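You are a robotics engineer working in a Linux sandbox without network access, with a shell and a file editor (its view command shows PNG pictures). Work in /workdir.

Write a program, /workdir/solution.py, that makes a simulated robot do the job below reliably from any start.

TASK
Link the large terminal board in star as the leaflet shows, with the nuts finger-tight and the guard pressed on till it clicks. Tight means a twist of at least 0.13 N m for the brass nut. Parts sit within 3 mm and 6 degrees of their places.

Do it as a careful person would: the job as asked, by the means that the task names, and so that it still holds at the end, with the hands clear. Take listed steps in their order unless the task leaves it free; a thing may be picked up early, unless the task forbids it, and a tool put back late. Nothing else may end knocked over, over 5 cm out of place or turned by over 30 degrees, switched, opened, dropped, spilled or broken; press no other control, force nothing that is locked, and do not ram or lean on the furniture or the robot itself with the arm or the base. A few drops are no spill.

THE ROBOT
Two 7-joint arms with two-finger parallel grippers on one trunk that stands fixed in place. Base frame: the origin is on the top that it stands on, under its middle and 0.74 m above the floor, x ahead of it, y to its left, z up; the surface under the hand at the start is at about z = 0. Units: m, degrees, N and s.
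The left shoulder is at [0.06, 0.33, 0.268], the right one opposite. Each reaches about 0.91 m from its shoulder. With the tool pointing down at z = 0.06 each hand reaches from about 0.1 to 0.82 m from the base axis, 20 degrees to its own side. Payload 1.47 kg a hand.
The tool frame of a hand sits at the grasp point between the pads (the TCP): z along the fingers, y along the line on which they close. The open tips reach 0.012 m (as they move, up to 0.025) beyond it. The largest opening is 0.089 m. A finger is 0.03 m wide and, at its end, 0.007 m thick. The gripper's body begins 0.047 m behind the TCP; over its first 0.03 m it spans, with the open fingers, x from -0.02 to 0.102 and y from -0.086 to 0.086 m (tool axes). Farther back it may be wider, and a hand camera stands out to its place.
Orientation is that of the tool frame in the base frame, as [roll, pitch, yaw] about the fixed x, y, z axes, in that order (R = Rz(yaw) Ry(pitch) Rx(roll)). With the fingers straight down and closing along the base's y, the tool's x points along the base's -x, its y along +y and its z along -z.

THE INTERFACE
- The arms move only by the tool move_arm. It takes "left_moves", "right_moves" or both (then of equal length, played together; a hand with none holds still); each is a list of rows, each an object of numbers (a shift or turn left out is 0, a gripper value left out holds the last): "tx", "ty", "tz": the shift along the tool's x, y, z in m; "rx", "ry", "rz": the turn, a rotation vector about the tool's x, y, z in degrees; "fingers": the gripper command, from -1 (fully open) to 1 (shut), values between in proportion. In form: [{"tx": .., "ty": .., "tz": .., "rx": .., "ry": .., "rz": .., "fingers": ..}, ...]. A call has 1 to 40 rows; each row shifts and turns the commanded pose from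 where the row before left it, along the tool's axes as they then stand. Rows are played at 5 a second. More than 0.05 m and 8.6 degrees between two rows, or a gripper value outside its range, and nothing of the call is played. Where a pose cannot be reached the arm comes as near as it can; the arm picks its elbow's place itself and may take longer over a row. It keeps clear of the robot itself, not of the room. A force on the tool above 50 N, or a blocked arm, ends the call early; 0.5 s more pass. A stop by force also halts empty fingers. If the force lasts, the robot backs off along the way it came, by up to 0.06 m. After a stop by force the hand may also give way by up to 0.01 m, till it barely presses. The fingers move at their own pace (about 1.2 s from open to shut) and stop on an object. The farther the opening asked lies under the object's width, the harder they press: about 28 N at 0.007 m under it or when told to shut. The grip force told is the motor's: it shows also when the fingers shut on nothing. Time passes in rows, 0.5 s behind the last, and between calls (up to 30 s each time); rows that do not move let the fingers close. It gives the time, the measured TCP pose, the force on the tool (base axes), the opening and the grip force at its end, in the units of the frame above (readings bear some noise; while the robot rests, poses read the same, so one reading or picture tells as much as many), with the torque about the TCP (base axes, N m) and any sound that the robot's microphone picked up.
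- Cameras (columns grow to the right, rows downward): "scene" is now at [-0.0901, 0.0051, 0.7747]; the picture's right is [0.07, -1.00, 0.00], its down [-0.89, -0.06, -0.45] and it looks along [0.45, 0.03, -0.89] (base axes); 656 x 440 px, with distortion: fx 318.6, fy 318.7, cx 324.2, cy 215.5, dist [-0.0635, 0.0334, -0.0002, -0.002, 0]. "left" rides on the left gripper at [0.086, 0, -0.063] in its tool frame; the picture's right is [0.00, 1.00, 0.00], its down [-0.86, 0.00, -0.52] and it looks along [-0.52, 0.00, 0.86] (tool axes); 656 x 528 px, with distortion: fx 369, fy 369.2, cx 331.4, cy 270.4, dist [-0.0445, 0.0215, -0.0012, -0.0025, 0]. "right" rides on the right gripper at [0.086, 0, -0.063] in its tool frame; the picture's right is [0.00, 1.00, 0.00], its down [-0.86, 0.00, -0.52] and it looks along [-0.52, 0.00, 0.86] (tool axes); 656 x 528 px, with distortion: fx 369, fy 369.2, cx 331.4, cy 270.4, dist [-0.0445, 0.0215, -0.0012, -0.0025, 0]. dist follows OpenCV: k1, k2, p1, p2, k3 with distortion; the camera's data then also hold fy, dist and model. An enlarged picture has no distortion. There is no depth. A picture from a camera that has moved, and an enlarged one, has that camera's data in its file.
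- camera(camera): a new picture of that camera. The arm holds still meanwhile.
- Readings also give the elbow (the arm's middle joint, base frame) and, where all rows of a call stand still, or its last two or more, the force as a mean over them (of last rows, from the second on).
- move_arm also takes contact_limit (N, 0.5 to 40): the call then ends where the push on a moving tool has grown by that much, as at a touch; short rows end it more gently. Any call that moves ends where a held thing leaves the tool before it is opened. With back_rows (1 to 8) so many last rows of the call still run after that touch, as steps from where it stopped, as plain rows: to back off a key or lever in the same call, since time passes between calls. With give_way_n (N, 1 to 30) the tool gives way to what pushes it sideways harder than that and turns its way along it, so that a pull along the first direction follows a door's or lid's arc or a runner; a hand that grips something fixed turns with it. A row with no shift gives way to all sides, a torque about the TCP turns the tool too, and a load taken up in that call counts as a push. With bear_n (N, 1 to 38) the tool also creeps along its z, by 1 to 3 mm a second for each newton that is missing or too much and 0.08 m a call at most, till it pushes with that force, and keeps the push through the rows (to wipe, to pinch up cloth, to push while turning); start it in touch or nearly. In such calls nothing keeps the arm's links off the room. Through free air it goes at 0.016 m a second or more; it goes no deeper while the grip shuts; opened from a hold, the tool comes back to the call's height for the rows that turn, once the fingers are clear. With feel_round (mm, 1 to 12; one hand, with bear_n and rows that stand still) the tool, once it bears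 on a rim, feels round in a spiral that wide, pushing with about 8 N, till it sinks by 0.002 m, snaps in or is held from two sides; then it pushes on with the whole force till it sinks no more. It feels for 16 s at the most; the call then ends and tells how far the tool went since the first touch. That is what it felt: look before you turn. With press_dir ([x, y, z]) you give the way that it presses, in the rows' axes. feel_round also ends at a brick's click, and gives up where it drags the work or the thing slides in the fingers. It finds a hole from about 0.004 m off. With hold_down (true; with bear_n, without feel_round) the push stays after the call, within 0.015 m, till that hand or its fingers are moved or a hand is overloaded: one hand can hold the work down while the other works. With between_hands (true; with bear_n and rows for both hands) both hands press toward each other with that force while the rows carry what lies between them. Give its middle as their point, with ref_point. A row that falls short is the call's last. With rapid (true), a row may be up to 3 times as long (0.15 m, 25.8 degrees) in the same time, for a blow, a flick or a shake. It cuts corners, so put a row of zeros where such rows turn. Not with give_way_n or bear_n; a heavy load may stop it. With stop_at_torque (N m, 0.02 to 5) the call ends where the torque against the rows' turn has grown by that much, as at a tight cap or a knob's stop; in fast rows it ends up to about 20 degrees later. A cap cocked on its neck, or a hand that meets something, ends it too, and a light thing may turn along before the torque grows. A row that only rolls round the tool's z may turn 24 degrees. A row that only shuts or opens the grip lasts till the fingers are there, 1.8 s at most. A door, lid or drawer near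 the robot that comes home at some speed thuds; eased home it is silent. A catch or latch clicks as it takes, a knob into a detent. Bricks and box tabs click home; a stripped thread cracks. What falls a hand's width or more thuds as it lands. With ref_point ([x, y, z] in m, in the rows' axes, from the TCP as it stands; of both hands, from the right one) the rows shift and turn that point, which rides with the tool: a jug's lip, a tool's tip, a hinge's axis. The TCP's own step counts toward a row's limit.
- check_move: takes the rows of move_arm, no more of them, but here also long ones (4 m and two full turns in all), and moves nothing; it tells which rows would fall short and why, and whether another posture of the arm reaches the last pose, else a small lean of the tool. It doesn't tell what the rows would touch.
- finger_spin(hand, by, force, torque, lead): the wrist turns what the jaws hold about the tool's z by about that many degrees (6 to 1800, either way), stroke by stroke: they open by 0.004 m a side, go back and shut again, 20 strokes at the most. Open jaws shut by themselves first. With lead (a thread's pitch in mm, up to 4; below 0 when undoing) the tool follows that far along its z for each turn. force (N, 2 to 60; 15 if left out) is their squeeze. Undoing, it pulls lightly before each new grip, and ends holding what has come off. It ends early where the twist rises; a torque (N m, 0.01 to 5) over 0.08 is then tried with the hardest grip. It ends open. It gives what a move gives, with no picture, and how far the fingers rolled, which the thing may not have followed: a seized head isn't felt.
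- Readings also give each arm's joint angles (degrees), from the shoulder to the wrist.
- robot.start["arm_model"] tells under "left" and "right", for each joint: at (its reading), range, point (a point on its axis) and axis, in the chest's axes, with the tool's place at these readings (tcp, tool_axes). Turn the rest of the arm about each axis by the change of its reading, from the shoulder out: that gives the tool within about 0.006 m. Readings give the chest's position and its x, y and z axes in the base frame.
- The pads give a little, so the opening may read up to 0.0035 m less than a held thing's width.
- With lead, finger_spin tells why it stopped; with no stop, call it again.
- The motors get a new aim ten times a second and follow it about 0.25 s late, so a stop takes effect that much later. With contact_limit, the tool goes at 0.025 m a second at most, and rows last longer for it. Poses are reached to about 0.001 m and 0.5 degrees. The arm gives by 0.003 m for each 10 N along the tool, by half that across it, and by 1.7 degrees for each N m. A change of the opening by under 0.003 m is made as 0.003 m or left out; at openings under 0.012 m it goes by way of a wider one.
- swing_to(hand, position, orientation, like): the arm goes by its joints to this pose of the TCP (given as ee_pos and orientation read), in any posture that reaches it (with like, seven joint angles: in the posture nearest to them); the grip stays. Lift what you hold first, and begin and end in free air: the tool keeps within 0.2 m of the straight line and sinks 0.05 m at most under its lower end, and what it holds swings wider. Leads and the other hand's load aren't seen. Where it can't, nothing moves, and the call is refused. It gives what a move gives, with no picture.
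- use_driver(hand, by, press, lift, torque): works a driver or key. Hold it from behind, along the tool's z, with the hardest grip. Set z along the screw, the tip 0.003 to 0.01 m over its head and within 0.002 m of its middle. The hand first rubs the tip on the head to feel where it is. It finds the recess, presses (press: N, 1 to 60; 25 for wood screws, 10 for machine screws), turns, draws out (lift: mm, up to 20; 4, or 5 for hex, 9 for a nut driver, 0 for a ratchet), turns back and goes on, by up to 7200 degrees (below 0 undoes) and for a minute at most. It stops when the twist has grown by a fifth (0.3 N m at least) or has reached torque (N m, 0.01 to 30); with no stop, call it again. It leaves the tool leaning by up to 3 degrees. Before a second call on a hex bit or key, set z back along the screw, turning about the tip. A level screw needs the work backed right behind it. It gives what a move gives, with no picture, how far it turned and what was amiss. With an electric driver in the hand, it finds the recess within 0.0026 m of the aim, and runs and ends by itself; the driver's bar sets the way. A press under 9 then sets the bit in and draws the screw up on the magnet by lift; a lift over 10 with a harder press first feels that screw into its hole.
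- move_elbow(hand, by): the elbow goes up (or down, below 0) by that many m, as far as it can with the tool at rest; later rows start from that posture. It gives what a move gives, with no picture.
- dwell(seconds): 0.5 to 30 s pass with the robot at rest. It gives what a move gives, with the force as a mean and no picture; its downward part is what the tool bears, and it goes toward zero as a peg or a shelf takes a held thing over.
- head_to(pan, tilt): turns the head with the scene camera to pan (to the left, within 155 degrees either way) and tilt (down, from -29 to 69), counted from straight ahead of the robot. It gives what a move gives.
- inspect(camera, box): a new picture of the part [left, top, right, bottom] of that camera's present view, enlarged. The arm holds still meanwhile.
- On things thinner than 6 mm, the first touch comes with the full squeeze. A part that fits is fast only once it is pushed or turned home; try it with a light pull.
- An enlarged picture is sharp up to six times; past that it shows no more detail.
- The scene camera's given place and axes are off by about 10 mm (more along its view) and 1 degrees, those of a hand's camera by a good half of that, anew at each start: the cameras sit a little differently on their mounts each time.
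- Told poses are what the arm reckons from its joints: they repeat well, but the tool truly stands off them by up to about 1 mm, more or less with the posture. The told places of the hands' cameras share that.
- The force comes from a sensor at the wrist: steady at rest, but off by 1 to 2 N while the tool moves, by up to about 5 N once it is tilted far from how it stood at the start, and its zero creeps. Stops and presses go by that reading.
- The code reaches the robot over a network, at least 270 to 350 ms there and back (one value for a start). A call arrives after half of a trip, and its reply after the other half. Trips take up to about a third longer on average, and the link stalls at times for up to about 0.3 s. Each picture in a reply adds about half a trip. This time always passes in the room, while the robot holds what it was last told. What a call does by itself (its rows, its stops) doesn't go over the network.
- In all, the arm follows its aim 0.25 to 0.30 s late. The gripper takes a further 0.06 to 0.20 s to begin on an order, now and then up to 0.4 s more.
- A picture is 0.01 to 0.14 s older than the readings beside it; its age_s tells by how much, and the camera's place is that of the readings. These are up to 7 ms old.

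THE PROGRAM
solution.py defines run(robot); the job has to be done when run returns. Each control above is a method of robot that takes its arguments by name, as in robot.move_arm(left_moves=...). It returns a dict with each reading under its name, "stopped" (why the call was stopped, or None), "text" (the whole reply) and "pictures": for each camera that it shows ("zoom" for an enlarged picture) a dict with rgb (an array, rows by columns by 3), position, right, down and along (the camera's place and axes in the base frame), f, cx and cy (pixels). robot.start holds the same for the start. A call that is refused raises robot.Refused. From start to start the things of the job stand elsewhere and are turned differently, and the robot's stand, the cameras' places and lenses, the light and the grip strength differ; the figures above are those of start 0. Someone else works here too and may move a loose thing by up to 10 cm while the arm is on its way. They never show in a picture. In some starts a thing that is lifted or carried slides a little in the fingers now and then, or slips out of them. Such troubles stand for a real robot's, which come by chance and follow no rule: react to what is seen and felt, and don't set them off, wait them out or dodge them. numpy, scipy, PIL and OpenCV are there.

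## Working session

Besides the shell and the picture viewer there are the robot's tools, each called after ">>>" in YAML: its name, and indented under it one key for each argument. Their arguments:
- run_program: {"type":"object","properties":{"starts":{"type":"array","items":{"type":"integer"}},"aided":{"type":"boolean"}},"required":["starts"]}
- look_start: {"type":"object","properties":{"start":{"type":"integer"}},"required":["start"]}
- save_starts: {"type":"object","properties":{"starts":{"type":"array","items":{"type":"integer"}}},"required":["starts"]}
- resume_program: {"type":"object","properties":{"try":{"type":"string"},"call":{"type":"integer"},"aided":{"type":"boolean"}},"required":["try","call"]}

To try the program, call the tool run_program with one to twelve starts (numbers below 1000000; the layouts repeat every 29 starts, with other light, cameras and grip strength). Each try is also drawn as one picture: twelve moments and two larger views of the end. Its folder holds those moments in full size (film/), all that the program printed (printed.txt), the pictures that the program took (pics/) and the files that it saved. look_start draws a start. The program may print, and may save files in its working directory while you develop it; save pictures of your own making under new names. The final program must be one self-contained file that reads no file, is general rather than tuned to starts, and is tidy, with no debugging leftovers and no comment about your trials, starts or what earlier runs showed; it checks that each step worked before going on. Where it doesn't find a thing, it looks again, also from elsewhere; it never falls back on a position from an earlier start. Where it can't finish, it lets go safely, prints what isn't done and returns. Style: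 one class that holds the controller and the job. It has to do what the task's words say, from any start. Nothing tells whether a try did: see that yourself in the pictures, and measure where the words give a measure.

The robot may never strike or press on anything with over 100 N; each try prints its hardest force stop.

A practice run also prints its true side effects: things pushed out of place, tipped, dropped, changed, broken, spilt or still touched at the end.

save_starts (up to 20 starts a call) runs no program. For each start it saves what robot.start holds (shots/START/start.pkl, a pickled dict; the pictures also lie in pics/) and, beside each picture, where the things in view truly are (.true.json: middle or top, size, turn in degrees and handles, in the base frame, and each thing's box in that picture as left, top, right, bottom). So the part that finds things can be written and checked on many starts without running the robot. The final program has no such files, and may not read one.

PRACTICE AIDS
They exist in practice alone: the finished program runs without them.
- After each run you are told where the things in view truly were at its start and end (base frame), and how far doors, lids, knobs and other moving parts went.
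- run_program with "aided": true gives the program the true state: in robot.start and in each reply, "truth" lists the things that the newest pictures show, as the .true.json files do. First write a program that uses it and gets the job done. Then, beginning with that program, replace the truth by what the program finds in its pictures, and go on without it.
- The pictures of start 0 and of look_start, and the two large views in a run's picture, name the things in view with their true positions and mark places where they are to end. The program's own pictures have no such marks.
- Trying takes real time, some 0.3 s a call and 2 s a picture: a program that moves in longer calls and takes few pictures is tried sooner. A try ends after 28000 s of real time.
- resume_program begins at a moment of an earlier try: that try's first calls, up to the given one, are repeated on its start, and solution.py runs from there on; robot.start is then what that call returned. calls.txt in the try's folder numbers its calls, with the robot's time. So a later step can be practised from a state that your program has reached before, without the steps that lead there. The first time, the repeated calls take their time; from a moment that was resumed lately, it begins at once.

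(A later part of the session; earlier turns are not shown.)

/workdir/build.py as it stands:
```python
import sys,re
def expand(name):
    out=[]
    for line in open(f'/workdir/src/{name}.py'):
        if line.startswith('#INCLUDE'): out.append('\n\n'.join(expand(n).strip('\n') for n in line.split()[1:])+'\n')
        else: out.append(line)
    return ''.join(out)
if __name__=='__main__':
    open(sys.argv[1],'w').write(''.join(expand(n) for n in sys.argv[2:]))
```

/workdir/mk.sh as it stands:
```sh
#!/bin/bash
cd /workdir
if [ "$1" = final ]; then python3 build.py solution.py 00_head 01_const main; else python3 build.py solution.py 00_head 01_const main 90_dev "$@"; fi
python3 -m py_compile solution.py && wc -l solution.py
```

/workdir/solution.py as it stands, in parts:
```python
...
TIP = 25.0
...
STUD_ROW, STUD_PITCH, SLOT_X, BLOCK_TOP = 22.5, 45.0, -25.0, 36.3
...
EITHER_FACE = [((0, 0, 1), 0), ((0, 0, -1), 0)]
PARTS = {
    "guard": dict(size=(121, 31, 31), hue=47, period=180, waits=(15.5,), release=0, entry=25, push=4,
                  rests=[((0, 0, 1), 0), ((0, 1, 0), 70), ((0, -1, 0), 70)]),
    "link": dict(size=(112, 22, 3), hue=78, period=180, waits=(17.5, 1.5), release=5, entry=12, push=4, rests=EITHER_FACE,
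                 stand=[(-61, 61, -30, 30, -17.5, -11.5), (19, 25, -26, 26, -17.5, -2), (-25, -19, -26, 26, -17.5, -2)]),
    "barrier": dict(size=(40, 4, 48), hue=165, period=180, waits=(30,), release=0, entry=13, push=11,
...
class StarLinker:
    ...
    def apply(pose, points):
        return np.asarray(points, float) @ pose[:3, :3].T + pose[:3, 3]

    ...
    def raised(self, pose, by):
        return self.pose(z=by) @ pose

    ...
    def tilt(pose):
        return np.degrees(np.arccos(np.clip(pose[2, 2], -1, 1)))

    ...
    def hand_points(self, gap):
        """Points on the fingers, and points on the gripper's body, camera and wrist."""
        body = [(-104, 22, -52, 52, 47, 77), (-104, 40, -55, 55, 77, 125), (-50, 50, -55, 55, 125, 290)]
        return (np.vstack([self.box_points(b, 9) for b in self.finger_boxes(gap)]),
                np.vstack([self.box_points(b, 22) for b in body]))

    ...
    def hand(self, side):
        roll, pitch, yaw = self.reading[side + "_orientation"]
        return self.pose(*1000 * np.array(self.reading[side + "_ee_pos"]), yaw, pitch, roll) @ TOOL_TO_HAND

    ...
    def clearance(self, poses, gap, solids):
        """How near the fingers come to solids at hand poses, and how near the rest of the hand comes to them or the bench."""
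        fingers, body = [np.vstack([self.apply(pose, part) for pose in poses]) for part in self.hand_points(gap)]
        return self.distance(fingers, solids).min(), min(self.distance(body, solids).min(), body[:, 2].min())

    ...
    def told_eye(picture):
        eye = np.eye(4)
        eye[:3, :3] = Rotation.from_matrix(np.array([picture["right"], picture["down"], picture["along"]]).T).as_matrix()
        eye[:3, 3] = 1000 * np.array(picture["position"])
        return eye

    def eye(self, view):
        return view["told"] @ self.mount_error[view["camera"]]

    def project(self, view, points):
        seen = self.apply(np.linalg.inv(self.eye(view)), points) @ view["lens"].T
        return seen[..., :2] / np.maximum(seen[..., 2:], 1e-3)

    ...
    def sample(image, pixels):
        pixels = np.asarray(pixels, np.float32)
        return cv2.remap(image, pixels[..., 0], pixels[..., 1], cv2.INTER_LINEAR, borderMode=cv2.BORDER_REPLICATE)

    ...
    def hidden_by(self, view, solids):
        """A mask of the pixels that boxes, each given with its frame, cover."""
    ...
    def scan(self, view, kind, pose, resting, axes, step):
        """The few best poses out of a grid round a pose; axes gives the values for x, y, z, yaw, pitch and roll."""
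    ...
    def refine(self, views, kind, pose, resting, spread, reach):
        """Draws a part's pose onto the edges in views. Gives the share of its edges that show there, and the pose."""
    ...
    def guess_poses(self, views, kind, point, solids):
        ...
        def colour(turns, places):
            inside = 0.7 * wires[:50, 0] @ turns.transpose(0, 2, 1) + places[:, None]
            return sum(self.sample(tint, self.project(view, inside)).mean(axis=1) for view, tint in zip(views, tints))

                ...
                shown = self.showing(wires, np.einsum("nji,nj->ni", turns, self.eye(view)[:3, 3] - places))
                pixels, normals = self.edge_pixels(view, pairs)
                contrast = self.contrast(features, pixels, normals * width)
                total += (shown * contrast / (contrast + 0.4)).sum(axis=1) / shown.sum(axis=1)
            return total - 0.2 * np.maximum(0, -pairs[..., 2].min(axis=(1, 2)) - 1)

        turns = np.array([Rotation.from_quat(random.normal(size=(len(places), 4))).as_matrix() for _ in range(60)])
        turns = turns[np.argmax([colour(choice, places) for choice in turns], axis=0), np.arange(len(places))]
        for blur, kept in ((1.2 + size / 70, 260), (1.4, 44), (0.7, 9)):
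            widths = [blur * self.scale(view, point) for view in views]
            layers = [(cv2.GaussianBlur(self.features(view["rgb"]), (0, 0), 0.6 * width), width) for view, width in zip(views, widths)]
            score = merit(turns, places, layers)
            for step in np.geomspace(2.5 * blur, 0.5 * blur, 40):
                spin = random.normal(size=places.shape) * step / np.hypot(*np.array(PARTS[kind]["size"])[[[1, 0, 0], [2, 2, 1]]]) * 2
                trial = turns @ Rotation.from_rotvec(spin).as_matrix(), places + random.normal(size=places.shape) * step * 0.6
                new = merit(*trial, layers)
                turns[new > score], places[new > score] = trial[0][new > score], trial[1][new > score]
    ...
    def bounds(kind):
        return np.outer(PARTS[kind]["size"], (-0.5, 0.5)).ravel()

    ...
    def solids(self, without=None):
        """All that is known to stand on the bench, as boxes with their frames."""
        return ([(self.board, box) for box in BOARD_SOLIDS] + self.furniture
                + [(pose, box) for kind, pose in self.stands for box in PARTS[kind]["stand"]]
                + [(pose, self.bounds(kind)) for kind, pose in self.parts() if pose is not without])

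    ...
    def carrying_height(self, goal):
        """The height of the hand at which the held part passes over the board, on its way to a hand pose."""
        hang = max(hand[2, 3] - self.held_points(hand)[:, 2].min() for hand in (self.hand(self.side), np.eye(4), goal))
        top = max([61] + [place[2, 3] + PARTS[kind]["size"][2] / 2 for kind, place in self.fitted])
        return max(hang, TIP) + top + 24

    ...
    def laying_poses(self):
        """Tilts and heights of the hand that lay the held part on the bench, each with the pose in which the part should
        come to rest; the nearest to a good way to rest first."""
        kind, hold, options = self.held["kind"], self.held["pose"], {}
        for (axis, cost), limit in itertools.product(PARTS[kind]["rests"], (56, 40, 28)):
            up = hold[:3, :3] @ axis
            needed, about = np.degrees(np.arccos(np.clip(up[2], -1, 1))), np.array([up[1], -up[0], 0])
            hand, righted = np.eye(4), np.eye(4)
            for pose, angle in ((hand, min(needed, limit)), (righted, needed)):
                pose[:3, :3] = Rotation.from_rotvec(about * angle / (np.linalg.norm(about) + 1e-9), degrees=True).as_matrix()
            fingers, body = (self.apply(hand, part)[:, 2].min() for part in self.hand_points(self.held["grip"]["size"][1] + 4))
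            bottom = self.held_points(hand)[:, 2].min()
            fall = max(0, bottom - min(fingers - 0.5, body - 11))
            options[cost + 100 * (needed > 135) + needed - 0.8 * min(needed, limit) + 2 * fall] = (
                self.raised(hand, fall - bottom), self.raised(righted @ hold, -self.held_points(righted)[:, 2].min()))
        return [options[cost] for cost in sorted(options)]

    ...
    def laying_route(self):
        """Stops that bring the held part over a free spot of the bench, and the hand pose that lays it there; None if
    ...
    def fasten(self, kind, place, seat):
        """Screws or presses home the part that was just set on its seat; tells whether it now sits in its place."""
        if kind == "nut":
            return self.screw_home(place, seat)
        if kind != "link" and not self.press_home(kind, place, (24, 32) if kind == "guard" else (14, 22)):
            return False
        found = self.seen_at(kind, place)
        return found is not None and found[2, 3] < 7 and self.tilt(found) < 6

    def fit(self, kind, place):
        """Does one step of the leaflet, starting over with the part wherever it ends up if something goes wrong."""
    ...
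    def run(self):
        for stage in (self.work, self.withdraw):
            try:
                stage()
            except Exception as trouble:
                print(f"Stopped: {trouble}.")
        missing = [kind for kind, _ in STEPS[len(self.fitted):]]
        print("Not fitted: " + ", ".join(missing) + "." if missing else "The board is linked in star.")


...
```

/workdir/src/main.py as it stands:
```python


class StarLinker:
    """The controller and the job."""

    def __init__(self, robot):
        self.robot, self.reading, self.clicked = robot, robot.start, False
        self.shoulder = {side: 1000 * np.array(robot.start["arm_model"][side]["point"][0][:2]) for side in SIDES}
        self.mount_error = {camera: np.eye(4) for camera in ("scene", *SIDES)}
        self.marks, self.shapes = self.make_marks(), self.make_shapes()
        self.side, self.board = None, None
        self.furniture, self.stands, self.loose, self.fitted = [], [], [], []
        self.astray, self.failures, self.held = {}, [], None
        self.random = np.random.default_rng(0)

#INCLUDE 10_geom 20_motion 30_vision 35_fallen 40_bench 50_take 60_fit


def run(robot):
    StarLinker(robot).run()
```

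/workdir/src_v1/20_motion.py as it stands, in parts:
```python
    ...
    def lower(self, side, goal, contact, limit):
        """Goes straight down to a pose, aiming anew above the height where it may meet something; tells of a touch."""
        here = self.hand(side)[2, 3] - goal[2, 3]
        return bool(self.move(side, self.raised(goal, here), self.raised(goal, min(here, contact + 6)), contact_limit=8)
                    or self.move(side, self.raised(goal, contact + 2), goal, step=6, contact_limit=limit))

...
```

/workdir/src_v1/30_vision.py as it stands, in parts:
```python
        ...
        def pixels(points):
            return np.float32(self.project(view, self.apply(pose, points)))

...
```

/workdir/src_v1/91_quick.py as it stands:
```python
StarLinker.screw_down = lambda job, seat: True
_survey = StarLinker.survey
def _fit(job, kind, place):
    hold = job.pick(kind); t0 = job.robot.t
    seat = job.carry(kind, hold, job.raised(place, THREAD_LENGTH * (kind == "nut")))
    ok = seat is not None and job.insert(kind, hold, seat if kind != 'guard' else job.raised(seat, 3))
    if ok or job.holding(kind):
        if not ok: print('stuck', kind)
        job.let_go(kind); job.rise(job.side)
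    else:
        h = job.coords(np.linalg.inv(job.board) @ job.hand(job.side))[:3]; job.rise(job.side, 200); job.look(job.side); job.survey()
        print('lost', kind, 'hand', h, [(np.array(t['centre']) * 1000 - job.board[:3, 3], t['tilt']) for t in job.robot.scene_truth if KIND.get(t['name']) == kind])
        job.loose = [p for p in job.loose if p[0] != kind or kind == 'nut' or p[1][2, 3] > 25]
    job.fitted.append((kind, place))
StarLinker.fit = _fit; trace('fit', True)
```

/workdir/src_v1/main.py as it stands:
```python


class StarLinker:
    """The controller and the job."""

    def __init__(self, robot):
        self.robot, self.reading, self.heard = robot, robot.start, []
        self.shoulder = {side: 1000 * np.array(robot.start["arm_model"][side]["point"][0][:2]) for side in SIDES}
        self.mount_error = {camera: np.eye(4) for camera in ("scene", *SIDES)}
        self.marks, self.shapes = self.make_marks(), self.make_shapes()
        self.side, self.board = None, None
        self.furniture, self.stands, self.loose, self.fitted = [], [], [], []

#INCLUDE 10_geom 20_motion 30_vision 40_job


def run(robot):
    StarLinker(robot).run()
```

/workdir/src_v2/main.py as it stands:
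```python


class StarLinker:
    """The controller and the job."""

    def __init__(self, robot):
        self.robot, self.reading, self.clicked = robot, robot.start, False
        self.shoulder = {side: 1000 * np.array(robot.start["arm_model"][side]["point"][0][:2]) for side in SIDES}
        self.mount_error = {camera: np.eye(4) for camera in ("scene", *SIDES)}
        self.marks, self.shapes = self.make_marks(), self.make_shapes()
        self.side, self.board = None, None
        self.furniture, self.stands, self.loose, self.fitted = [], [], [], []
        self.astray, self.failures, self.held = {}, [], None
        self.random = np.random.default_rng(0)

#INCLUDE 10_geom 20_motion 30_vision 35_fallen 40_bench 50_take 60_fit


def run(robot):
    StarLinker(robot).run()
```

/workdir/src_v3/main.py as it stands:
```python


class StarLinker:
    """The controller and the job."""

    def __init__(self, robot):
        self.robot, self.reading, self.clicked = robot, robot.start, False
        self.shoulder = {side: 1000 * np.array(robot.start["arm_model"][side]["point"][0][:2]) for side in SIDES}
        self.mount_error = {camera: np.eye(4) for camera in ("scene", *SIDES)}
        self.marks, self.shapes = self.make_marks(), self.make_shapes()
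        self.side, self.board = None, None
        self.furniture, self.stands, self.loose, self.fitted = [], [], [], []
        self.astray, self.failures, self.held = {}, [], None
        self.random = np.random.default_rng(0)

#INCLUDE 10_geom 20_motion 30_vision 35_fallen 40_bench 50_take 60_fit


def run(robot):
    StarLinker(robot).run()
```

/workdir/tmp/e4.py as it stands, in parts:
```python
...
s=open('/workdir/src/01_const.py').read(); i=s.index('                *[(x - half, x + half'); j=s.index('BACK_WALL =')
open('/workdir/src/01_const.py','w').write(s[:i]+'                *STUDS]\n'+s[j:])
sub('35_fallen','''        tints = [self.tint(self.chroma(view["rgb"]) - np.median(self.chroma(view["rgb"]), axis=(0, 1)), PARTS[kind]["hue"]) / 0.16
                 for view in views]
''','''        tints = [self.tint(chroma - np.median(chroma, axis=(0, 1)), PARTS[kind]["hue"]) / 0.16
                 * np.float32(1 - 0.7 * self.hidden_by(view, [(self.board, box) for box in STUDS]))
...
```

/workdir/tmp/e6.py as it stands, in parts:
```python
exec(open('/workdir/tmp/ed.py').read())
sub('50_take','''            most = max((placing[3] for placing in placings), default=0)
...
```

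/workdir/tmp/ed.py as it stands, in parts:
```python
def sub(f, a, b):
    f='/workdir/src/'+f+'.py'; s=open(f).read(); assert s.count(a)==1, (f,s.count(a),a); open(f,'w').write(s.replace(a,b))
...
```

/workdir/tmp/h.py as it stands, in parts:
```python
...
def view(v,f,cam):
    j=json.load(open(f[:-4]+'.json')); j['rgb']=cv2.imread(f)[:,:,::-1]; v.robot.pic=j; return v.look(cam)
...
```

View /workdir/runs/032_start259/film.png

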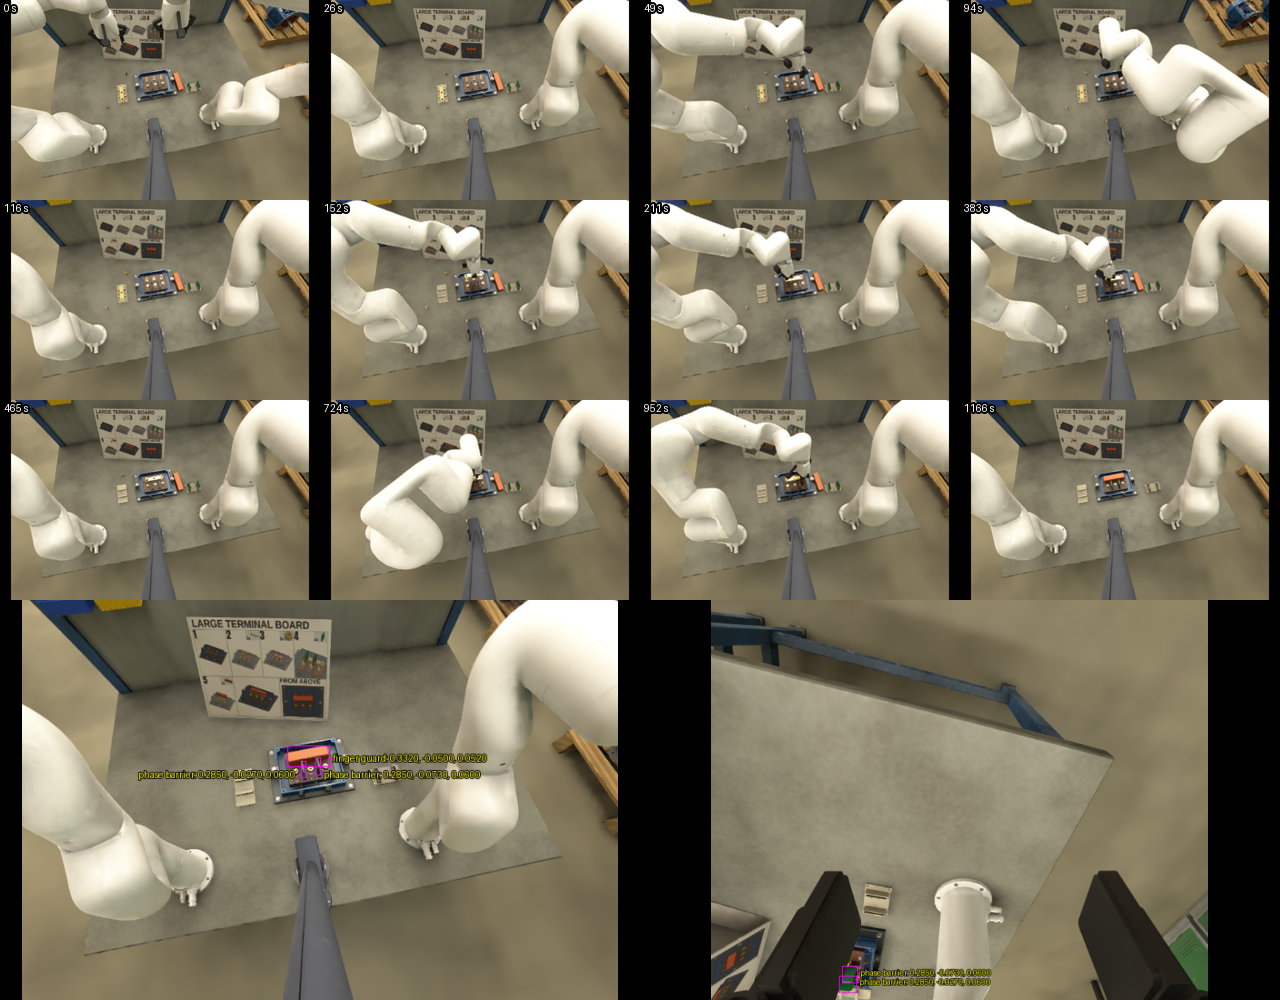

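```bash
cd /workdir; for f in src/0*.py src/[1-6]*.py src/main.py; do awk -v f=$f 'length > 120 {print f":"NR": ("length") "$0}' $f; done; cat tmp/ed.py; for d in runs/029_* ; do echo -n "$(grep -c -E 'heard: .*(snap|click)' $d/log.txt) "; done
```

```text
src/01_const.py:4: (122) STUDS = [(x - half, x + half, y - half, y + half, BLOCK_TOP, top) for y in (-STUD_PITCH, 0, STUD_PITCH)  # with their nuts
src/01_const.py:42: (122)     "link": dict(size=(112, 22, 3), hue=78, period=180, waits=(17.5, 1.5), release=5, entry=12, push=4, rests=EITHER_FACE,
src/01_const.py:43: (121)                  stand=[(-61, 61, -30, 30, -17.5, -11.5), (19, 25, -26, 26, -17.5, -2), (-25, -19, -26, 26, -17.5, -2)]),
src/01_const.py:63: (124)                     spare=spare, aside=aside * way) for way in (1, -1) for tip, spare, aside in ((-2, 15, 0), (2, 2, -4))]],
src/20_motion.py:99: (126)         """How near the fingers come to solids at hand poses, and how near the rest of the hand comes to them or the bench."""
src/20_motion.py:111: (126)             first, way, last = (min(self.clearance(part, FULL_GAP, self.solids())) for part in (poses[:1], poses, poses[-1:]))
src/20_motion.py:135: (124)             self.call("swing_to", hand=side, position=list(goal[:3, 3] / 1000), orientation=[roll, pitch, yaw], like=joints)
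src/30_vision.py:9: (123)         lens = np.array([[picture["f"], 0, picture["cx"]], [0, picture.get("fy", picture["f"]), picture["cy"]], [0, 0, 1]])
src/30_vision.py:18: (121)         eye[:3, :3] = Rotation.from_matrix(np.array([picture["right"], picture["down"], picture["along"]]).T).as_matrix()
src/30_vision.py:54: (121)         """The plane z = 0 of a frame as a picture with x up and y to the left, its points, and what of it is in view."""
src/30_vision.py:118: (125)             _, score, _, (column, _) = cv2.minMaxLoc(cv2.matchTemplate(shown, -ink.astype(np.float32), cv2.TM_CCOEFF_NORMED))
src/30_vision.py:156: (129)                 peak = [row + self.vertex(*fit[row - 1:row + 2, column]), column + self.vertex(*fit[row, column - 1:column + 2])]
src/30_vision.py:168: (121)         """Fits the board's pose and the camera's seat on its hand to sighted marks; gives the typical miss in pixels."""
src/30_vision.py:210: (126)                  for i, row in enumerate(hull.neighbors) for k, j in enumerate(row) if i < j and faces[i] @ faces[j] < 0.9999]
src/30_vision.py:216: (137)             dots += [(a + (b - a) * share, a + (b - a) * (share + 0.1 / length), *normals) for share in (np.arange(count) + 0.5) / count]
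src/30_vision.py:244: (121)         return np.linalg.norm(self.sample(features, pixels + normals) - self.sample(features, pixels - normals), axis=-1)
src/30_vision.py:312: (123)         free = seen & (points[..., 0] > -30) & (self.sample(self.hidden_by(view, solids), self.project(view, points)) == 0)
src/30_vision.py:319: (125)         """Fits an upright part to a view's edges near a rough pose. Gives the share of its edges that show, and its pose."""
src/30_vision.py:325: (131)         return max((self.refine([view], kind, start, True, (5, 5, 0, 10, 0, 0), step) for start in starts), key=lambda fit: fit[0])
src/35_fallen.py:3: (122)         """Likely poses of a part that lies anyhow near a point: random guesses, improved by ever smaller random steps."""
src/35_fallen.py:21: (124)             total = 0.5 * colour(turns, places) - 2.0 * sum(np.linalg.norm(places - other, axis=1) < 13 for other in others)
src/35_fallen.py:34: (135)             layers = [(cv2.GaussianBlur(self.features(view["rgb"]), (0, 0), 0.6 * width), width) for view, width in zip(views, widths)]
src/35_fallen.py:37: (133)                 spin = random.normal(size=places.shape) * step / np.hypot(*np.array(PARTS[kind]["size"])[[[1, 0, 0], [2, 2, 1]]]) * 2
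src/35_fallen.py:38: (126)                 trial = turns @ Rotation.from_rotvec(spin).as_matrix(), places + random.normal(size=places.shape) * step * 0.6
src/35_fallen.py:51: (122)         """The guard's pose, rolled so that its open face is the bottom. Across that face the shade lightens in a step."""
src/35_fallen.py:59: (126)                 light = np.median(self.sample(view["features"][..., 2], self.project(view, self.apply(turned, face))), axis=1)
src/40_bench.py:87: (124)         known = [(self.board, box) for box in BOARD_SOLIDS[1:]] + [(self.board @ p, self.bounds(k)) for k, p in self.fitted]
src/40_bench.py:88: (122)         known += [(pose, self.bounds(other) * 1.15) for other, pose in self.loose if other != kind or kind in self.astray]
src/40_bench.py:96: (121)         self.loose = [part for part in self.loose if part[0] != kind or np.linalg.norm((part[1] - pose)[:3, 3]) > within]
src/40_bench.py:128: (124)                         self.stands = [s for s in self.stands if np.linalg.norm((s[1] - pose)[:3, 3]) > 28] + [(kind, pose)]
src/50_take.py:13: (121)             frame = part @ self.pose(yaw=yaw + grip["turn"][0], roll=grip["turn"][1]) @ self.pose(y=grip.get("aside", 0))
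src/50_take.py:29: (131)                         cost = grip["cost"] + abs(lean) + abs(shift) / 3 + 2 * lift + self.tilt(level) * (2 if grip["fits"] else 1)
src/50_take.py:48: (127)                     fingers, body = self.clearance([pose, self.pose(*35 * up) @ pose, self.pose(*70 * up) @ pose], gap, solids)
src/50_take.py:52: (122)                     out.append(dict(cost=cost + risk, rank=rank, pose=pose, up=up, grounded=grounded, gap=gap, grip=grip))
src/50_take.py:102: (126)                 fingers, body = self.clearance([pose, self.raised(pose, 35), *(step @ pose for step in steps[1:])], 0, solids)
src/50_take.py:104: (136)                 cost += abs(self.twist(self.side, pose)) / 25 + 30 * sum(np.linalg.norm(pose - other) < 8 for _, other in self.failures)
src/50_take.py:158: (122)             hold = max((hold @ self.pose(yaw=yaw) for yaw in range(0, 360, PARTS[kind]["period"])), key=lambda h: h[1, 1])
src/50_take.py:169: (124)         """Finds a part and makes sure of its pose from close by. Gives the pose and a grasp, each None if there is none."""
src/50_take.py:224: (121)         """Tilts and heights of the hand that lay the held part on the bench, each with the pose in which the part should
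src/50_take.py:232: (125)                 pose[:3, :3] = Rotation.from_rotvec(about * angle / (np.linalg.norm(about) + 1e-9), degrees=True).as_matrix()
src/50_take.py:233: (127)             fingers, body = (self.apply(hand, part)[:, 2].min() for part in self.hand_points(self.held["grip"]["size"][1] + 4))
src/50_take.py:263: (125)                 if abs(twist) < 150 and wrist > 250 and min(self.clearance([goal, goal @ self.pose(z=45)], 60, solids)) > 10:
src/50_take.py:272: (124)             stops = self.route(self.side, self.raised(goal, 45), self.carrying_height(goal), [goal, goal @ self.pose(z=45)])
src/50_take.py:278: (121)         """Lays the held part on a free spot of the bench or, if none is in reach, on whatever is under it. A tilted hand
src/50_take.py:281: (123)         stops, goal = self.laying_route() or ([self.hand(side)], self.raised(self.hand(side), TIP - self.hand(side)[2, 3]))
src/60_fit.py:10: (136)                 for fingers, body in [self.clearance([goal], grip["size"][1] + 9, self.solids())] if fingers > room and body > room + 5]
src/60_fit.py:75: (122)         side, grids = self.side, [([0], [0], np.arange(-3, 18, 0.5), range(0, 60, 5) if kind == "nut" else [0], [0], [0])]
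src/60_fit.py:86: (121)                 share, found = max((self.refine([view], kind, start, True, (0.5, 0.5, 2, 3, 1, 1), 0.5) for axes in grids
src/60_fit.py:100: (124)             self.move(side, self.raised(grip, max(16, self.hand(side)[2, 3] - grip[2, 3])), gap=PARTS["nut"]["size"][1] + 9)
def sub(f, a, b):
    f='/workdir/src/'+f+'.py'; s=open(f).read(); assert s.count(a)==1, (f,s.count(a),a); open(f,'w').write(s.replace(a,b))
def redef(f, name, text, upto=None):
    """replace method(s) from def name up to the next def (or def upto)"""
    import re
    f='/workdir/src/'+f+'.py'; s=open(f).read(); i=s.index(f'    def {name}(')
    if upto: j=s.index(f'    def {upto}(')
    else:
        m=re.search(r'\n\n    (def |@|# --)',s[i:]); j=i+m.start()+2 if m else len(s)
    open(f,'w').write(s[:i]+text.strip('\n')+'\n'+('\n' if j<len(s) else '')+s[j:])
1 1 1 1 1 1 1 1 1 1 1 1 
```

```bash
cd /workdir; ./mk.sh final; cp solution.py tmp/before.py; cat > tmp/wrap.py <<'E'
exec(open('/workdir/tmp/ed.py').read())
sub('01_const','''STUDS = [(x - half, x + half, y - half, y + half, BLOCK_TOP, top) for y in (-STUD_PITCH, 0, STUD_PITCH)  # with their nuts
''','''STUDS = [(x - half, x + half, y - half, y + half, BLOCK_TOP, top)  # with the nuts that they already bear
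         for y in (-STUD_PITCH, 0, STUD_PITCH)
''')
sub('01_const','''release=5, entry=12, push=4, rests=EITHER_FACE,
                 stand=[(-61, 61, -30, 30, -17.5, -11.5), (19, 25, -26, 26, -17.5, -2), (-25, -19, -26, 26, -17.5, -2)]),''',
'''release=5, entry=12, push=4,
                 rests=EITHER_FACE,
                 stand=[(-61, 61, -30, 30, -17.5, -11.5), (19, 25, -26, 26, -17.5, -2),
                        (-25, -19, -26, 26, -17.5, -2)]),''')
sub('01_const','''aside=aside * way) for way in (1, -1) for tip''','''aside=aside * way)
               for way in (1, -1) for tip''')
sub('20_motion','''"""How near the fingers come to solids at hand poses, and how near the rest of the hand comes to them or the bench."""''',
'''"""How near the fingers come to solids at hand poses, and how near the rest comes to them or the bench."""''')
sub('20_motion','''self.solids())) for part in (poses[:1], poses, poses[-1:]))''','''self.solids()))
                                for part in (poses[:1], poses, poses[-1:]))''')
sub('20_motion','''orientation=[roll, pitch, yaw], like=joints)''','''orientation=[roll, pitch, yaw],
                      like=joints)''')
sub('30_vision','''picture["cx"]], [0, picture.get("fy", picture["f"]), picture["cy"]], [0, 0, 1]])''','''picture["cx"]],
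                         [0, picture.get("fy", picture["f"]), picture["cy"]],
                         [0, 0, 1]])''')
sub('30_vision','''        eye = np.eye(4)
        eye[:3, :3] = Rotation.from_matrix(np.array([picture["right"], picture["down"], picture["along"]]).T).as_matrix()''',
'''        eye, axes = np.eye(4), np.array([picture["right"], picture["down"], picture["along"]]).T
        eye[:3, :3] = Rotation.from_matrix(axes).as_matrix()''')
sub('30_vision','''as a picture with x up and y to the left, its points, and what of it is in view."""''','''as a picture with x up and y to the left, its points, and which are in view."""''')
sub('30_vision','''            _, score, _, (column, _) = cv2.minMaxLoc(cv2.matchTemplate(shown, -ink.astype(np.float32), cv2.TM_CCOEFF_NORMED))''',
'''            fit = cv2.matchTemplate(shown, -ink.astype(np.float32), cv2.TM_CCOEFF_NORMED)
            _, score, _, (column, _) = cv2.minMaxLoc(fit)''')
sub('30_vision','''row + 2, column]), column + self''','''row + 2, column]),
                        column + self''')
sub('30_vision','''to sighted marks; gives the typical miss in pixels."""''','''to sighted marks; gives the miss in pixels."""''')
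sub('30_vision','''for k, j in enumerate(row) if i < j''','''for k, j in enumerate(row)
                 if i < j''')
sub('30_vision','''*normals) for share in''','''*normals)
                     for share in''')
sub('30_vision','''        return np.linalg.norm(self.sample(features, pixels + normals) - self.sample(features, pixels - normals), axis=-1)''',
'''        step = self.sample(features, pixels + normals) - self.sample(features, pixels - normals)
        return np.linalg.norm(step, axis=-1)''')
sub('30_vision','''        free = seen & (points[..., 0] > -30) & (self.sample(self.hidden_by(view, solids), self.project(view, points)) == 0)''',
'''        hidden = self.sample(self.hidden_by(view, solids), self.project(view, points))
        free = seen & (points[..., 0] > -30) & (hidden == 0)''')
sub('30_vision','''near a rough pose. Gives the share of its edges that show, and its pose."""''','''near a rough pose. Gives the share that shows, and its pose."""''')
sub('30_vision','''        return max((self.refine([view], kind, start, True, (5, 5, 0, 10, 0, 0), step) for start in starts), key=lambda fit: fit[0])''',
'''        fits = [self.refine([view], kind, start, True, (5, 5, 0, 10, 0, 0), step) for start in starts]
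        return max(fits, key=lambda fit: fit[0])''')
sub('35_fallen','''improved by ever smaller random steps."""''','''improved by ever smaller steps."""''')
sub('35_fallen','''            total = 0.5 * colour(turns, places) - 2.0 * sum(np.linalg.norm(places - other, axis=1) < 13 for other in others)''',
'''            taken = sum(np.linalg.norm(places - other, axis=1) < 13 for other in others)
            total = 0.5 * colour(turns, places) - 2.0 * taken''')
sub('35_fallen','''0.6 * width), width) for view''','''0.6 * width), width)
                      for view''')
sub('35_fallen','''                spin = random.normal(size=places.shape) * step / np.hypot(*np.array(PARTS[kind]["size"])[[[1, 0, 0], [2, 2, 1]]]) * 2
                trial = turns @ Rotation.from_rotvec(spin).as_matrix(), places + random.normal(size=places.shape) * step * 0.6''',
'''                spin = Rotation.from_rotvec(random.normal(size=places.shape) * step / radii).as_matrix()
                trial = turns @ spin, places + random.normal(size=places.shape) * step * 0.6''')
sub('35_fallen','''        for blur, kept in (''','''        radii = np.hypot(*np.array(PARTS[kind]["size"])[[[1, 0, 0], [2, 2, 1]]]) / 2  # about each of the part's axes
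        for blur, kept in (''')
sub('35_fallen','''is the bottom. Across that face the shade lightens in a step."""''','''is the bottom. Across it the shade lightens in a step."""''')
sub('35_fallen','''                light = np.median(self.sample(view["features"][..., 2], self.project(view, self.apply(turned, face))), axis=1)''',
'''                pixels = self.project(view, self.apply(turned, face))
                light = np.median(self.sample(view["features"][..., 2], pixels), axis=1)''')
sub('40_bench','''BOARD_SOLIDS[1:]] + [(self.board @ p, self.bounds(k)) for k, p in self.fitted]
        known += [(pose, self.bounds(other) * 1.15) for other, pose in self.loose if other''','''BOARD_SOLIDS[1:]]
        known += [(self.board @ place, self.bounds(other)) for other, place in self.fitted]
        known += [(pose, self.bounds(other) * 1.15) for other, pose in self.loose
                  if other''')
sub('40_bench','''in self.loose if part[0] != kind or''','''in self.loose
                      if part[0] != kind or''')
sub('40_bench','''                        self.stands = [s for s in self.stands if np.linalg.norm((s[1] - pose)[:3, 3]) > 28] + [(kind, pose)]''',
'''                        others = [stand for stand in self.stands if np.linalg.norm((stand[1] - pose)[:3, 3]) > 28]
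                        self.stands = others + [(kind, pose)]''')
sub('50_take','''roll=grip["turn"][1]) @ self.pose(y=grip.get("aside", 0))''','''roll=grip["turn"][1])
            frame = frame @ self.pose(y=grip.get("aside", 0))''')
sub('50_take',''' + 2 * lift + self.tilt(level) * (2''',''' + 2 * lift
                        cost += self.tilt(level) * (2''')
sub('50_take','''                    fingers, body = self.clearance([pose, self.pose(*35 * up) @ pose, self.pose(*70 * up) @ pose], gap, solids)''',
'''                    fingers, body = self.clearance([self.pose(*h * up) @ pose for h in (0, 35, 70)], gap, solids)''')
sub('50_take','''grounded=grounded, gap=gap, grip=grip))''','''grounded=grounded, gap=gap,
                                    grip=grip))''')
sub('50_take','''                fingers, body = self.clearance([pose, self.raised(pose, 35), *(step @ pose for step in steps[1:])], 0, solids)''',
'''                passed = [pose, self.raised(pose, 35), *(step @ pose for step in steps[1:])]
                fingers, body = self.clearance(passed, 0, solids)''')
sub('50_take',''' / 25 + 30 * sum(np.linalg.norm(pose - other) < 8''',''' / 25
                cost += 30 * sum(np.linalg.norm(pose - other) < 8''')
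sub('50_take','''PARTS[kind]["period"])), key=lambda h: h[1, 1])''','''PARTS[kind]["period"])),
                       key=lambda turned: turned[1, 1])''')
sub('50_take','''from close by. Gives the pose and a grasp, each None if there is none."""''','''from close by. Gives the pose and a grasp; either may be None."""''')
sub('50_take','''each with the pose in which the part should
        come to rest;''','''each with the pose in which the part
        should come to rest;''')
sub('50_take','''            hand, righted = np.eye(4), np.eye(4)
            for pose, angle in ((hand, min(needed, limit)), (righted, needed)):
                pose[:3, :3] = Rotation.from_rotvec(about * angle / (np.linalg.norm(about) + 1e-9), degrees=True).as_matrix()
            fingers, body = (self.apply(hand, part)[:, 2].min() for part in self.hand_points(self.held["grip"]["size"][1] + 4))''',
'''            hand, righted, about = np.eye(4), np.eye(4), about / (np.linalg.norm(about) + 1e-9)
            for pose, angle in ((hand, min(needed, limit)), (righted, needed)):
                pose[:3, :3] = Rotation.from_rotvec(about * angle, degrees=True).as_matrix()
            fingers, body = (self.apply(hand, part)[:, 2].min()
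                             for part in self.hand_points(self.held["grip"]["size"][1] + 4))''')
sub('50_take','''                if abs(twist) < 150 and wrist > 250 and min(self.clearance([goal, goal @ self.pose(z=45)], 60, solids)) > 10:''',
'''                if (abs(twist) < 150 and wrist > 250
                        and min(self.clearance([goal, goal @ self.pose(z=45)], 60, solids)) > 10):''')
sub('50_take','''self.carrying_height(goal), [goal, goal @ self.pose(z=45)])''','''self.carrying_height(goal),
                               onward=[goal, goal @ self.pose(z=45)])''')
sub('50_take','''is under it. A tilted hand
        draws back''','''is under it. A tilted
        hand draws back''')
sub('50_take','''        stops, goal = self.laying_route() or ([self.hand(side)], self.raised(self.hand(side), TIP - self.hand(side)[2, 3]))''',
'''        here = self.hand(side)
        stops, goal = self.laying_route() or ([here], self.raised(here, TIP - here[2, 3]))''')
sub('60_fit',''', self.solids())] if fingers > room''',''', self.solids())]
                if fingers > room''')
sub('60_fit','''        side, grids = self.side, [([0], [0], np.arange(-3, 18, 0.5), range(0, 60, 5) if kind == "nut" else [0], [0], [0])]''',
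'''        side, turns = self.side, range(0, 60, 5) if kind == "nut" else [0]
        grids = [([0], [0], np.arange(-3, 18, 0.5), turns, [0], [0])]''')
sub('60_fit','''                share, found = max((self.refine([view], kind, start, True, (0.5, 0.5, 2, 3, 1, 1), 0.5) for axes in grids
                                    for start in self.scan(view, kind, pose, True, axes, 0.5)), key=lambda fit: fit[0])''',
'''                fits = [self.refine([view], kind, start, True, (0.5, 0.5, 2, 3, 1, 1), 0.5)
                        for axes in grids for start in self.scan(view, kind, pose, True, axes, 0.5)]
                share, found = max(fits, key=lambda fit: fit[0])''')
sub('60_fit','''self.hand(side)[2, 3] - grip[2, 3])), gap=PARTS''','''self.hand(side)[2, 3] - grip[2, 3])),
                      gap=PARTS''')
sub('60_fit','''        print("Not fitted: " + ", ".join(missing) + "." if missing else "The board is linked in star.")''',
'''        if missing:
            print("Not fitted: " + ", ".join(missing) + ".")
        elif not self.clicked:
            print("All parts are in their places, but the guard was not heard to click.")
        else:
            print("The board is linked in star.")''')
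sub('60_fit','''(24, 32) if kind == "guard"''','''(24, 32, 38) if kind == "guard"''')
E
python3 tmp/wrap.py && ./mk.sh final && awk 'length > 120 {print NR": "$0}' solution.py; python3 - <<'E'
import ast,difflib
a=ast.unparse(ast.parse(open('/workdir/tmp/before.py').read())).split('\n');b=ast.unparse(ast.parse(open('/workdir/solution.py').read())).split('\n')
for l in difflib.unified_diff(a,b,n=0,lineterm=''):
    if not l.startswith('@@') and '"""' not in l: print(l[:200])
E
```

```text
1488 solution.py
1530 solution.py
--- 
+++ 
-        eye = np.eye(4)
-        eye[:3, :3] = Rotation.from_matrix(np.array([picture['right'], picture['down'], picture['along']]).T).as_matrix()
+        eye, axes = (np.eye(4), np.array([picture['right'], picture['down'], picture['along']]).T)
+        eye[:3, :3] = Rotation.from_matrix(axes).as_matrix()
-            _, score, _, (column, _) = cv2.minMaxLoc(cv2.matchTemplate(shown, -ink.astype(np.float32), cv2.TM_CCOEFF_NORMED))
+            fit = cv2.matchTemplate(shown, -ink.astype(np.float32), cv2.TM_CCOEFF_NORMED)
+            _, score, _, (column, _) = cv2.minMaxLoc(fit)
-        return np.linalg.norm(self.sample(features, pixels + normals) - self.sample(features, pixels - normals), axis=-1)
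+        step = self.sample(features, pixels + normals) - self.sample(features, pixels - normals)
+        return np.linalg.norm(step, axis=-1)
-        free = seen & (points[..., 0] > -30) & (self.sample(self.hidden_by(view, solids), self.project(view, points)) == 0)
+        hidden = self.sample(self.hidden_by(view, solids), self.project(view, points))
+        free = seen & (points[..., 0] > -30) & (hidden == 0)
-        return max((self.refine([view], kind, start, True, (5, 5, 0, 10, 0, 0), step) for start in starts), key=lambda fit: fit[0])
+        fits = [self.refine([view], kind, start, True, (5, 5, 0, 10, 0, 0), step) for start in starts]
+        return max(fits, key=lambda fit: fit[0])
-            total = 0.5 * colour(turns, places) - 2.0 * sum((np.linalg.norm(places - other, axis=1) < 13 for other in others))
+            taken = sum((np.linalg.norm(places - other, axis=1) < 13 for other in others))
+            total = 0.5 * colour(turns, places) - 2.0 * taken
+        radii = np.hypot(*np.array(PARTS[kind]['size'])[[[1, 0, 0], [2, 2, 1]]]) / 2
-                spin = random.normal(size=places.shape) * step / np.hypot(*np.array(PARTS[kind]['size'])[[[1, 0, 0], [2, 2, 1]]]) * 2
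-                trial = (turns @ Rotation.from_rotvec(spin).as_matrix(), places + random.normal(size=places.shape) * step * 0.6)
+                spin = Rotation.from_rotvec(random.normal(size=places.shape) * step / radii).as_matrix()
+                trial = (turns @ spin, places + random.normal(size=places.shape) * step * 0.6)
-                light = np.median(self.sample(view['features'][..., 2], self.project(view, self.apply(turned, face))), axis=1)
+                pixels = self.project(view, self.apply(turned, face))
+                light = np.median(self.sample(view['features'][..., 2], pixels), axis=1)
-        known = [(self.board, box) for box in BOARD_SOLIDS[1:]] + [(self.board @ p, self.bounds(k)) for k, p in self.fitted]
+        known = [(self.board, box) for box in BOARD_SOLIDS[1:]]
+        known += [(self.board @ place, self.bounds(other)) for other, place in self.fitted]
-                        self.stands = [s for s in self.stands if np.linalg.norm((s[1] - pose)[:3, 3]) > 28] + [(kind, pose)]
+                        others = [stand for stand in self.stands if np.linalg.norm((stand[1] - pose)[:3, 3]) > 28]
+                        self.stands = others + [(kind, pose)]
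-            frame = part @ self.pose(yaw=yaw + grip['turn'][0], roll=grip['turn'][1]) @ self.pose(y=grip.get('aside', 0))
+            frame = part @ self.pose(yaw=yaw + grip['turn'][0], roll=grip['turn'][1])
+            frame = frame @ self.pose(y=grip.get('aside', 0))
-                        cost = grip['cost'] + abs(lean) + abs(shift) / 3 + 2 * lift + self.tilt(level) * (2 if grip['fits'] else 1)
+                        cost = grip['cost'] + abs(lean) + abs(shift) / 3 + 2 * lift
+                        cost += self.tilt(level) * (2 if grip['fits'] else 1)
-                    fingers, body = self.clearance([pose, self.pose(*35 * up) @ pose, self.pose(*70 * up) @ pose], gap, solids)
+                    fingers, body = self.clearance([self.pose(*h * up) @ pose for h in (0, 35, 70)], gap, solids)
-                fingers, body = self.clearance([pose, self.raised(pose, 35), *(step @ pose for step in steps[1:])], 0, solids)
+                passed = [pose, self.raised(pose, 35), *(step @ pose for step in steps[1:])]
+                fingers, body = self.clearance(passed, 0, solids)
-                cost += abs(self.twist(self.side, pose)) / 25 + 30 * sum((np.linalg.norm(pose - other) < 8 for _, other in self.failures))
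+                cost += abs(self.twist(self.side, pose)) / 25
+                cost += 30 * sum((np.linalg.norm(pose - other) < 8 for _, other in self.failures))
-            hold = max((hold @ self.pose(yaw=yaw) for yaw in range(0, 360, PARTS[kind]['period'])), key=lambda h: h[1, 1])
+            hold = max((hold @ self.pose(yaw=yaw) for yaw in range(0, 360, PARTS[kind]['period'])), key=lambda turned: turned[1, 1])
-            hand, righted = (np.eye(4), np.eye(4))
+            hand, righted, about = (np.eye(4), np.eye(4), about / (np.linalg.norm(about) + 1e-09))
-                pose[:3, :3] = Rotation.from_rotvec(about * angle / (np.linalg.norm(about) + 1e-09), degrees=True).as_matrix()
+                pose[:3, :3] = Rotation.from_rotvec(about * angle, degrees=True).as_matrix()
-            stops = self.route(self.side, self.raised(goal, 45), self.carrying_height(goal), [goal, goal @ self.pose(z=45)])
+            stops = self.route(self.side, self.raised(goal, 45), self.carrying_height(goal), onward=[goal, goal @ self.pose(z=45)])
-        stops, goal = self.laying_route() or ([self.hand(side)], self.raised(self.hand(side), TIP - self.hand(side)[2, 3]))
+        here = self.hand(side)
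+        stops, goal = self.laying_route() or ([here], self.raised(here, TIP - here[2, 3]))
-        side, grids = (self.side, [([0], [0], np.arange(-3, 18, 0.5), range(0, 60, 5) if kind == 'nut' else [0], [0], [0])])
+        side, turns = (self.side, range(0, 60, 5) if kind == 'nut' else [0])
+        grids = [([0], [0], np.arange(-3, 18, 0.5), turns, [0], [0])]
-                share, found = max((self.refine([view], kind, start, True, (0.5, 0.5, 2, 3, 1, 1), 0.5) for axes in grids for start in self.scan(view, kind, pose, True, axes, 0.5)), key=lambda fit: f
+                fits = [self.refine([view], kind, start, True, (0.5, 0.5, 2, 3, 1, 1), 0.5) for axes in grids for start in self.scan(view, kind, pose, True, axes, 0.5)]
+                share, found = max(fits, key=lambda fit: fit[0])
-        if kind != 'link' and (not self.press_home(kind, place, (24, 32) if kind == 'guard' else (14, 22))):
+        if kind != 'link' and (not self.press_home(kind, place, (24, 32, 38) if kind == 'guard' else (14, 22))):
-        print('Not fitted: ' + ', '.join(missing) + '.' if missing else 'The board is linked in star.')
+        if missing:
+            print('Not fitted: ' + ', '.join(missing) + '.')
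+        elif not self.clicked:
+            print('All parts are in their places, but the guard was not heard to click.')
+        else:
+            print('The board is linked in star.')
```

```bash
cd /workdir; python3 - <<'E'
exec(open('/workdir/tmp/ed.py').read())
sub('60_fit','(24, 32, 38) if kind','(24, 32) if kind')
E
./mk.sh 91_quick 92_drop; cat src/91_quick.py
```

```text
1639 solution.py
def _fasten(job, kind, place, seat, old=StarLinker.fasten):
    if kind in ('nut', 'guard'): job.rise(job.side); return True
    return old(job, kind, place, seat)
StarLinker.fasten = _fasten
STEPS[-1] = ('guard', (STUD_ROW, 0, 54.5, 90))
```

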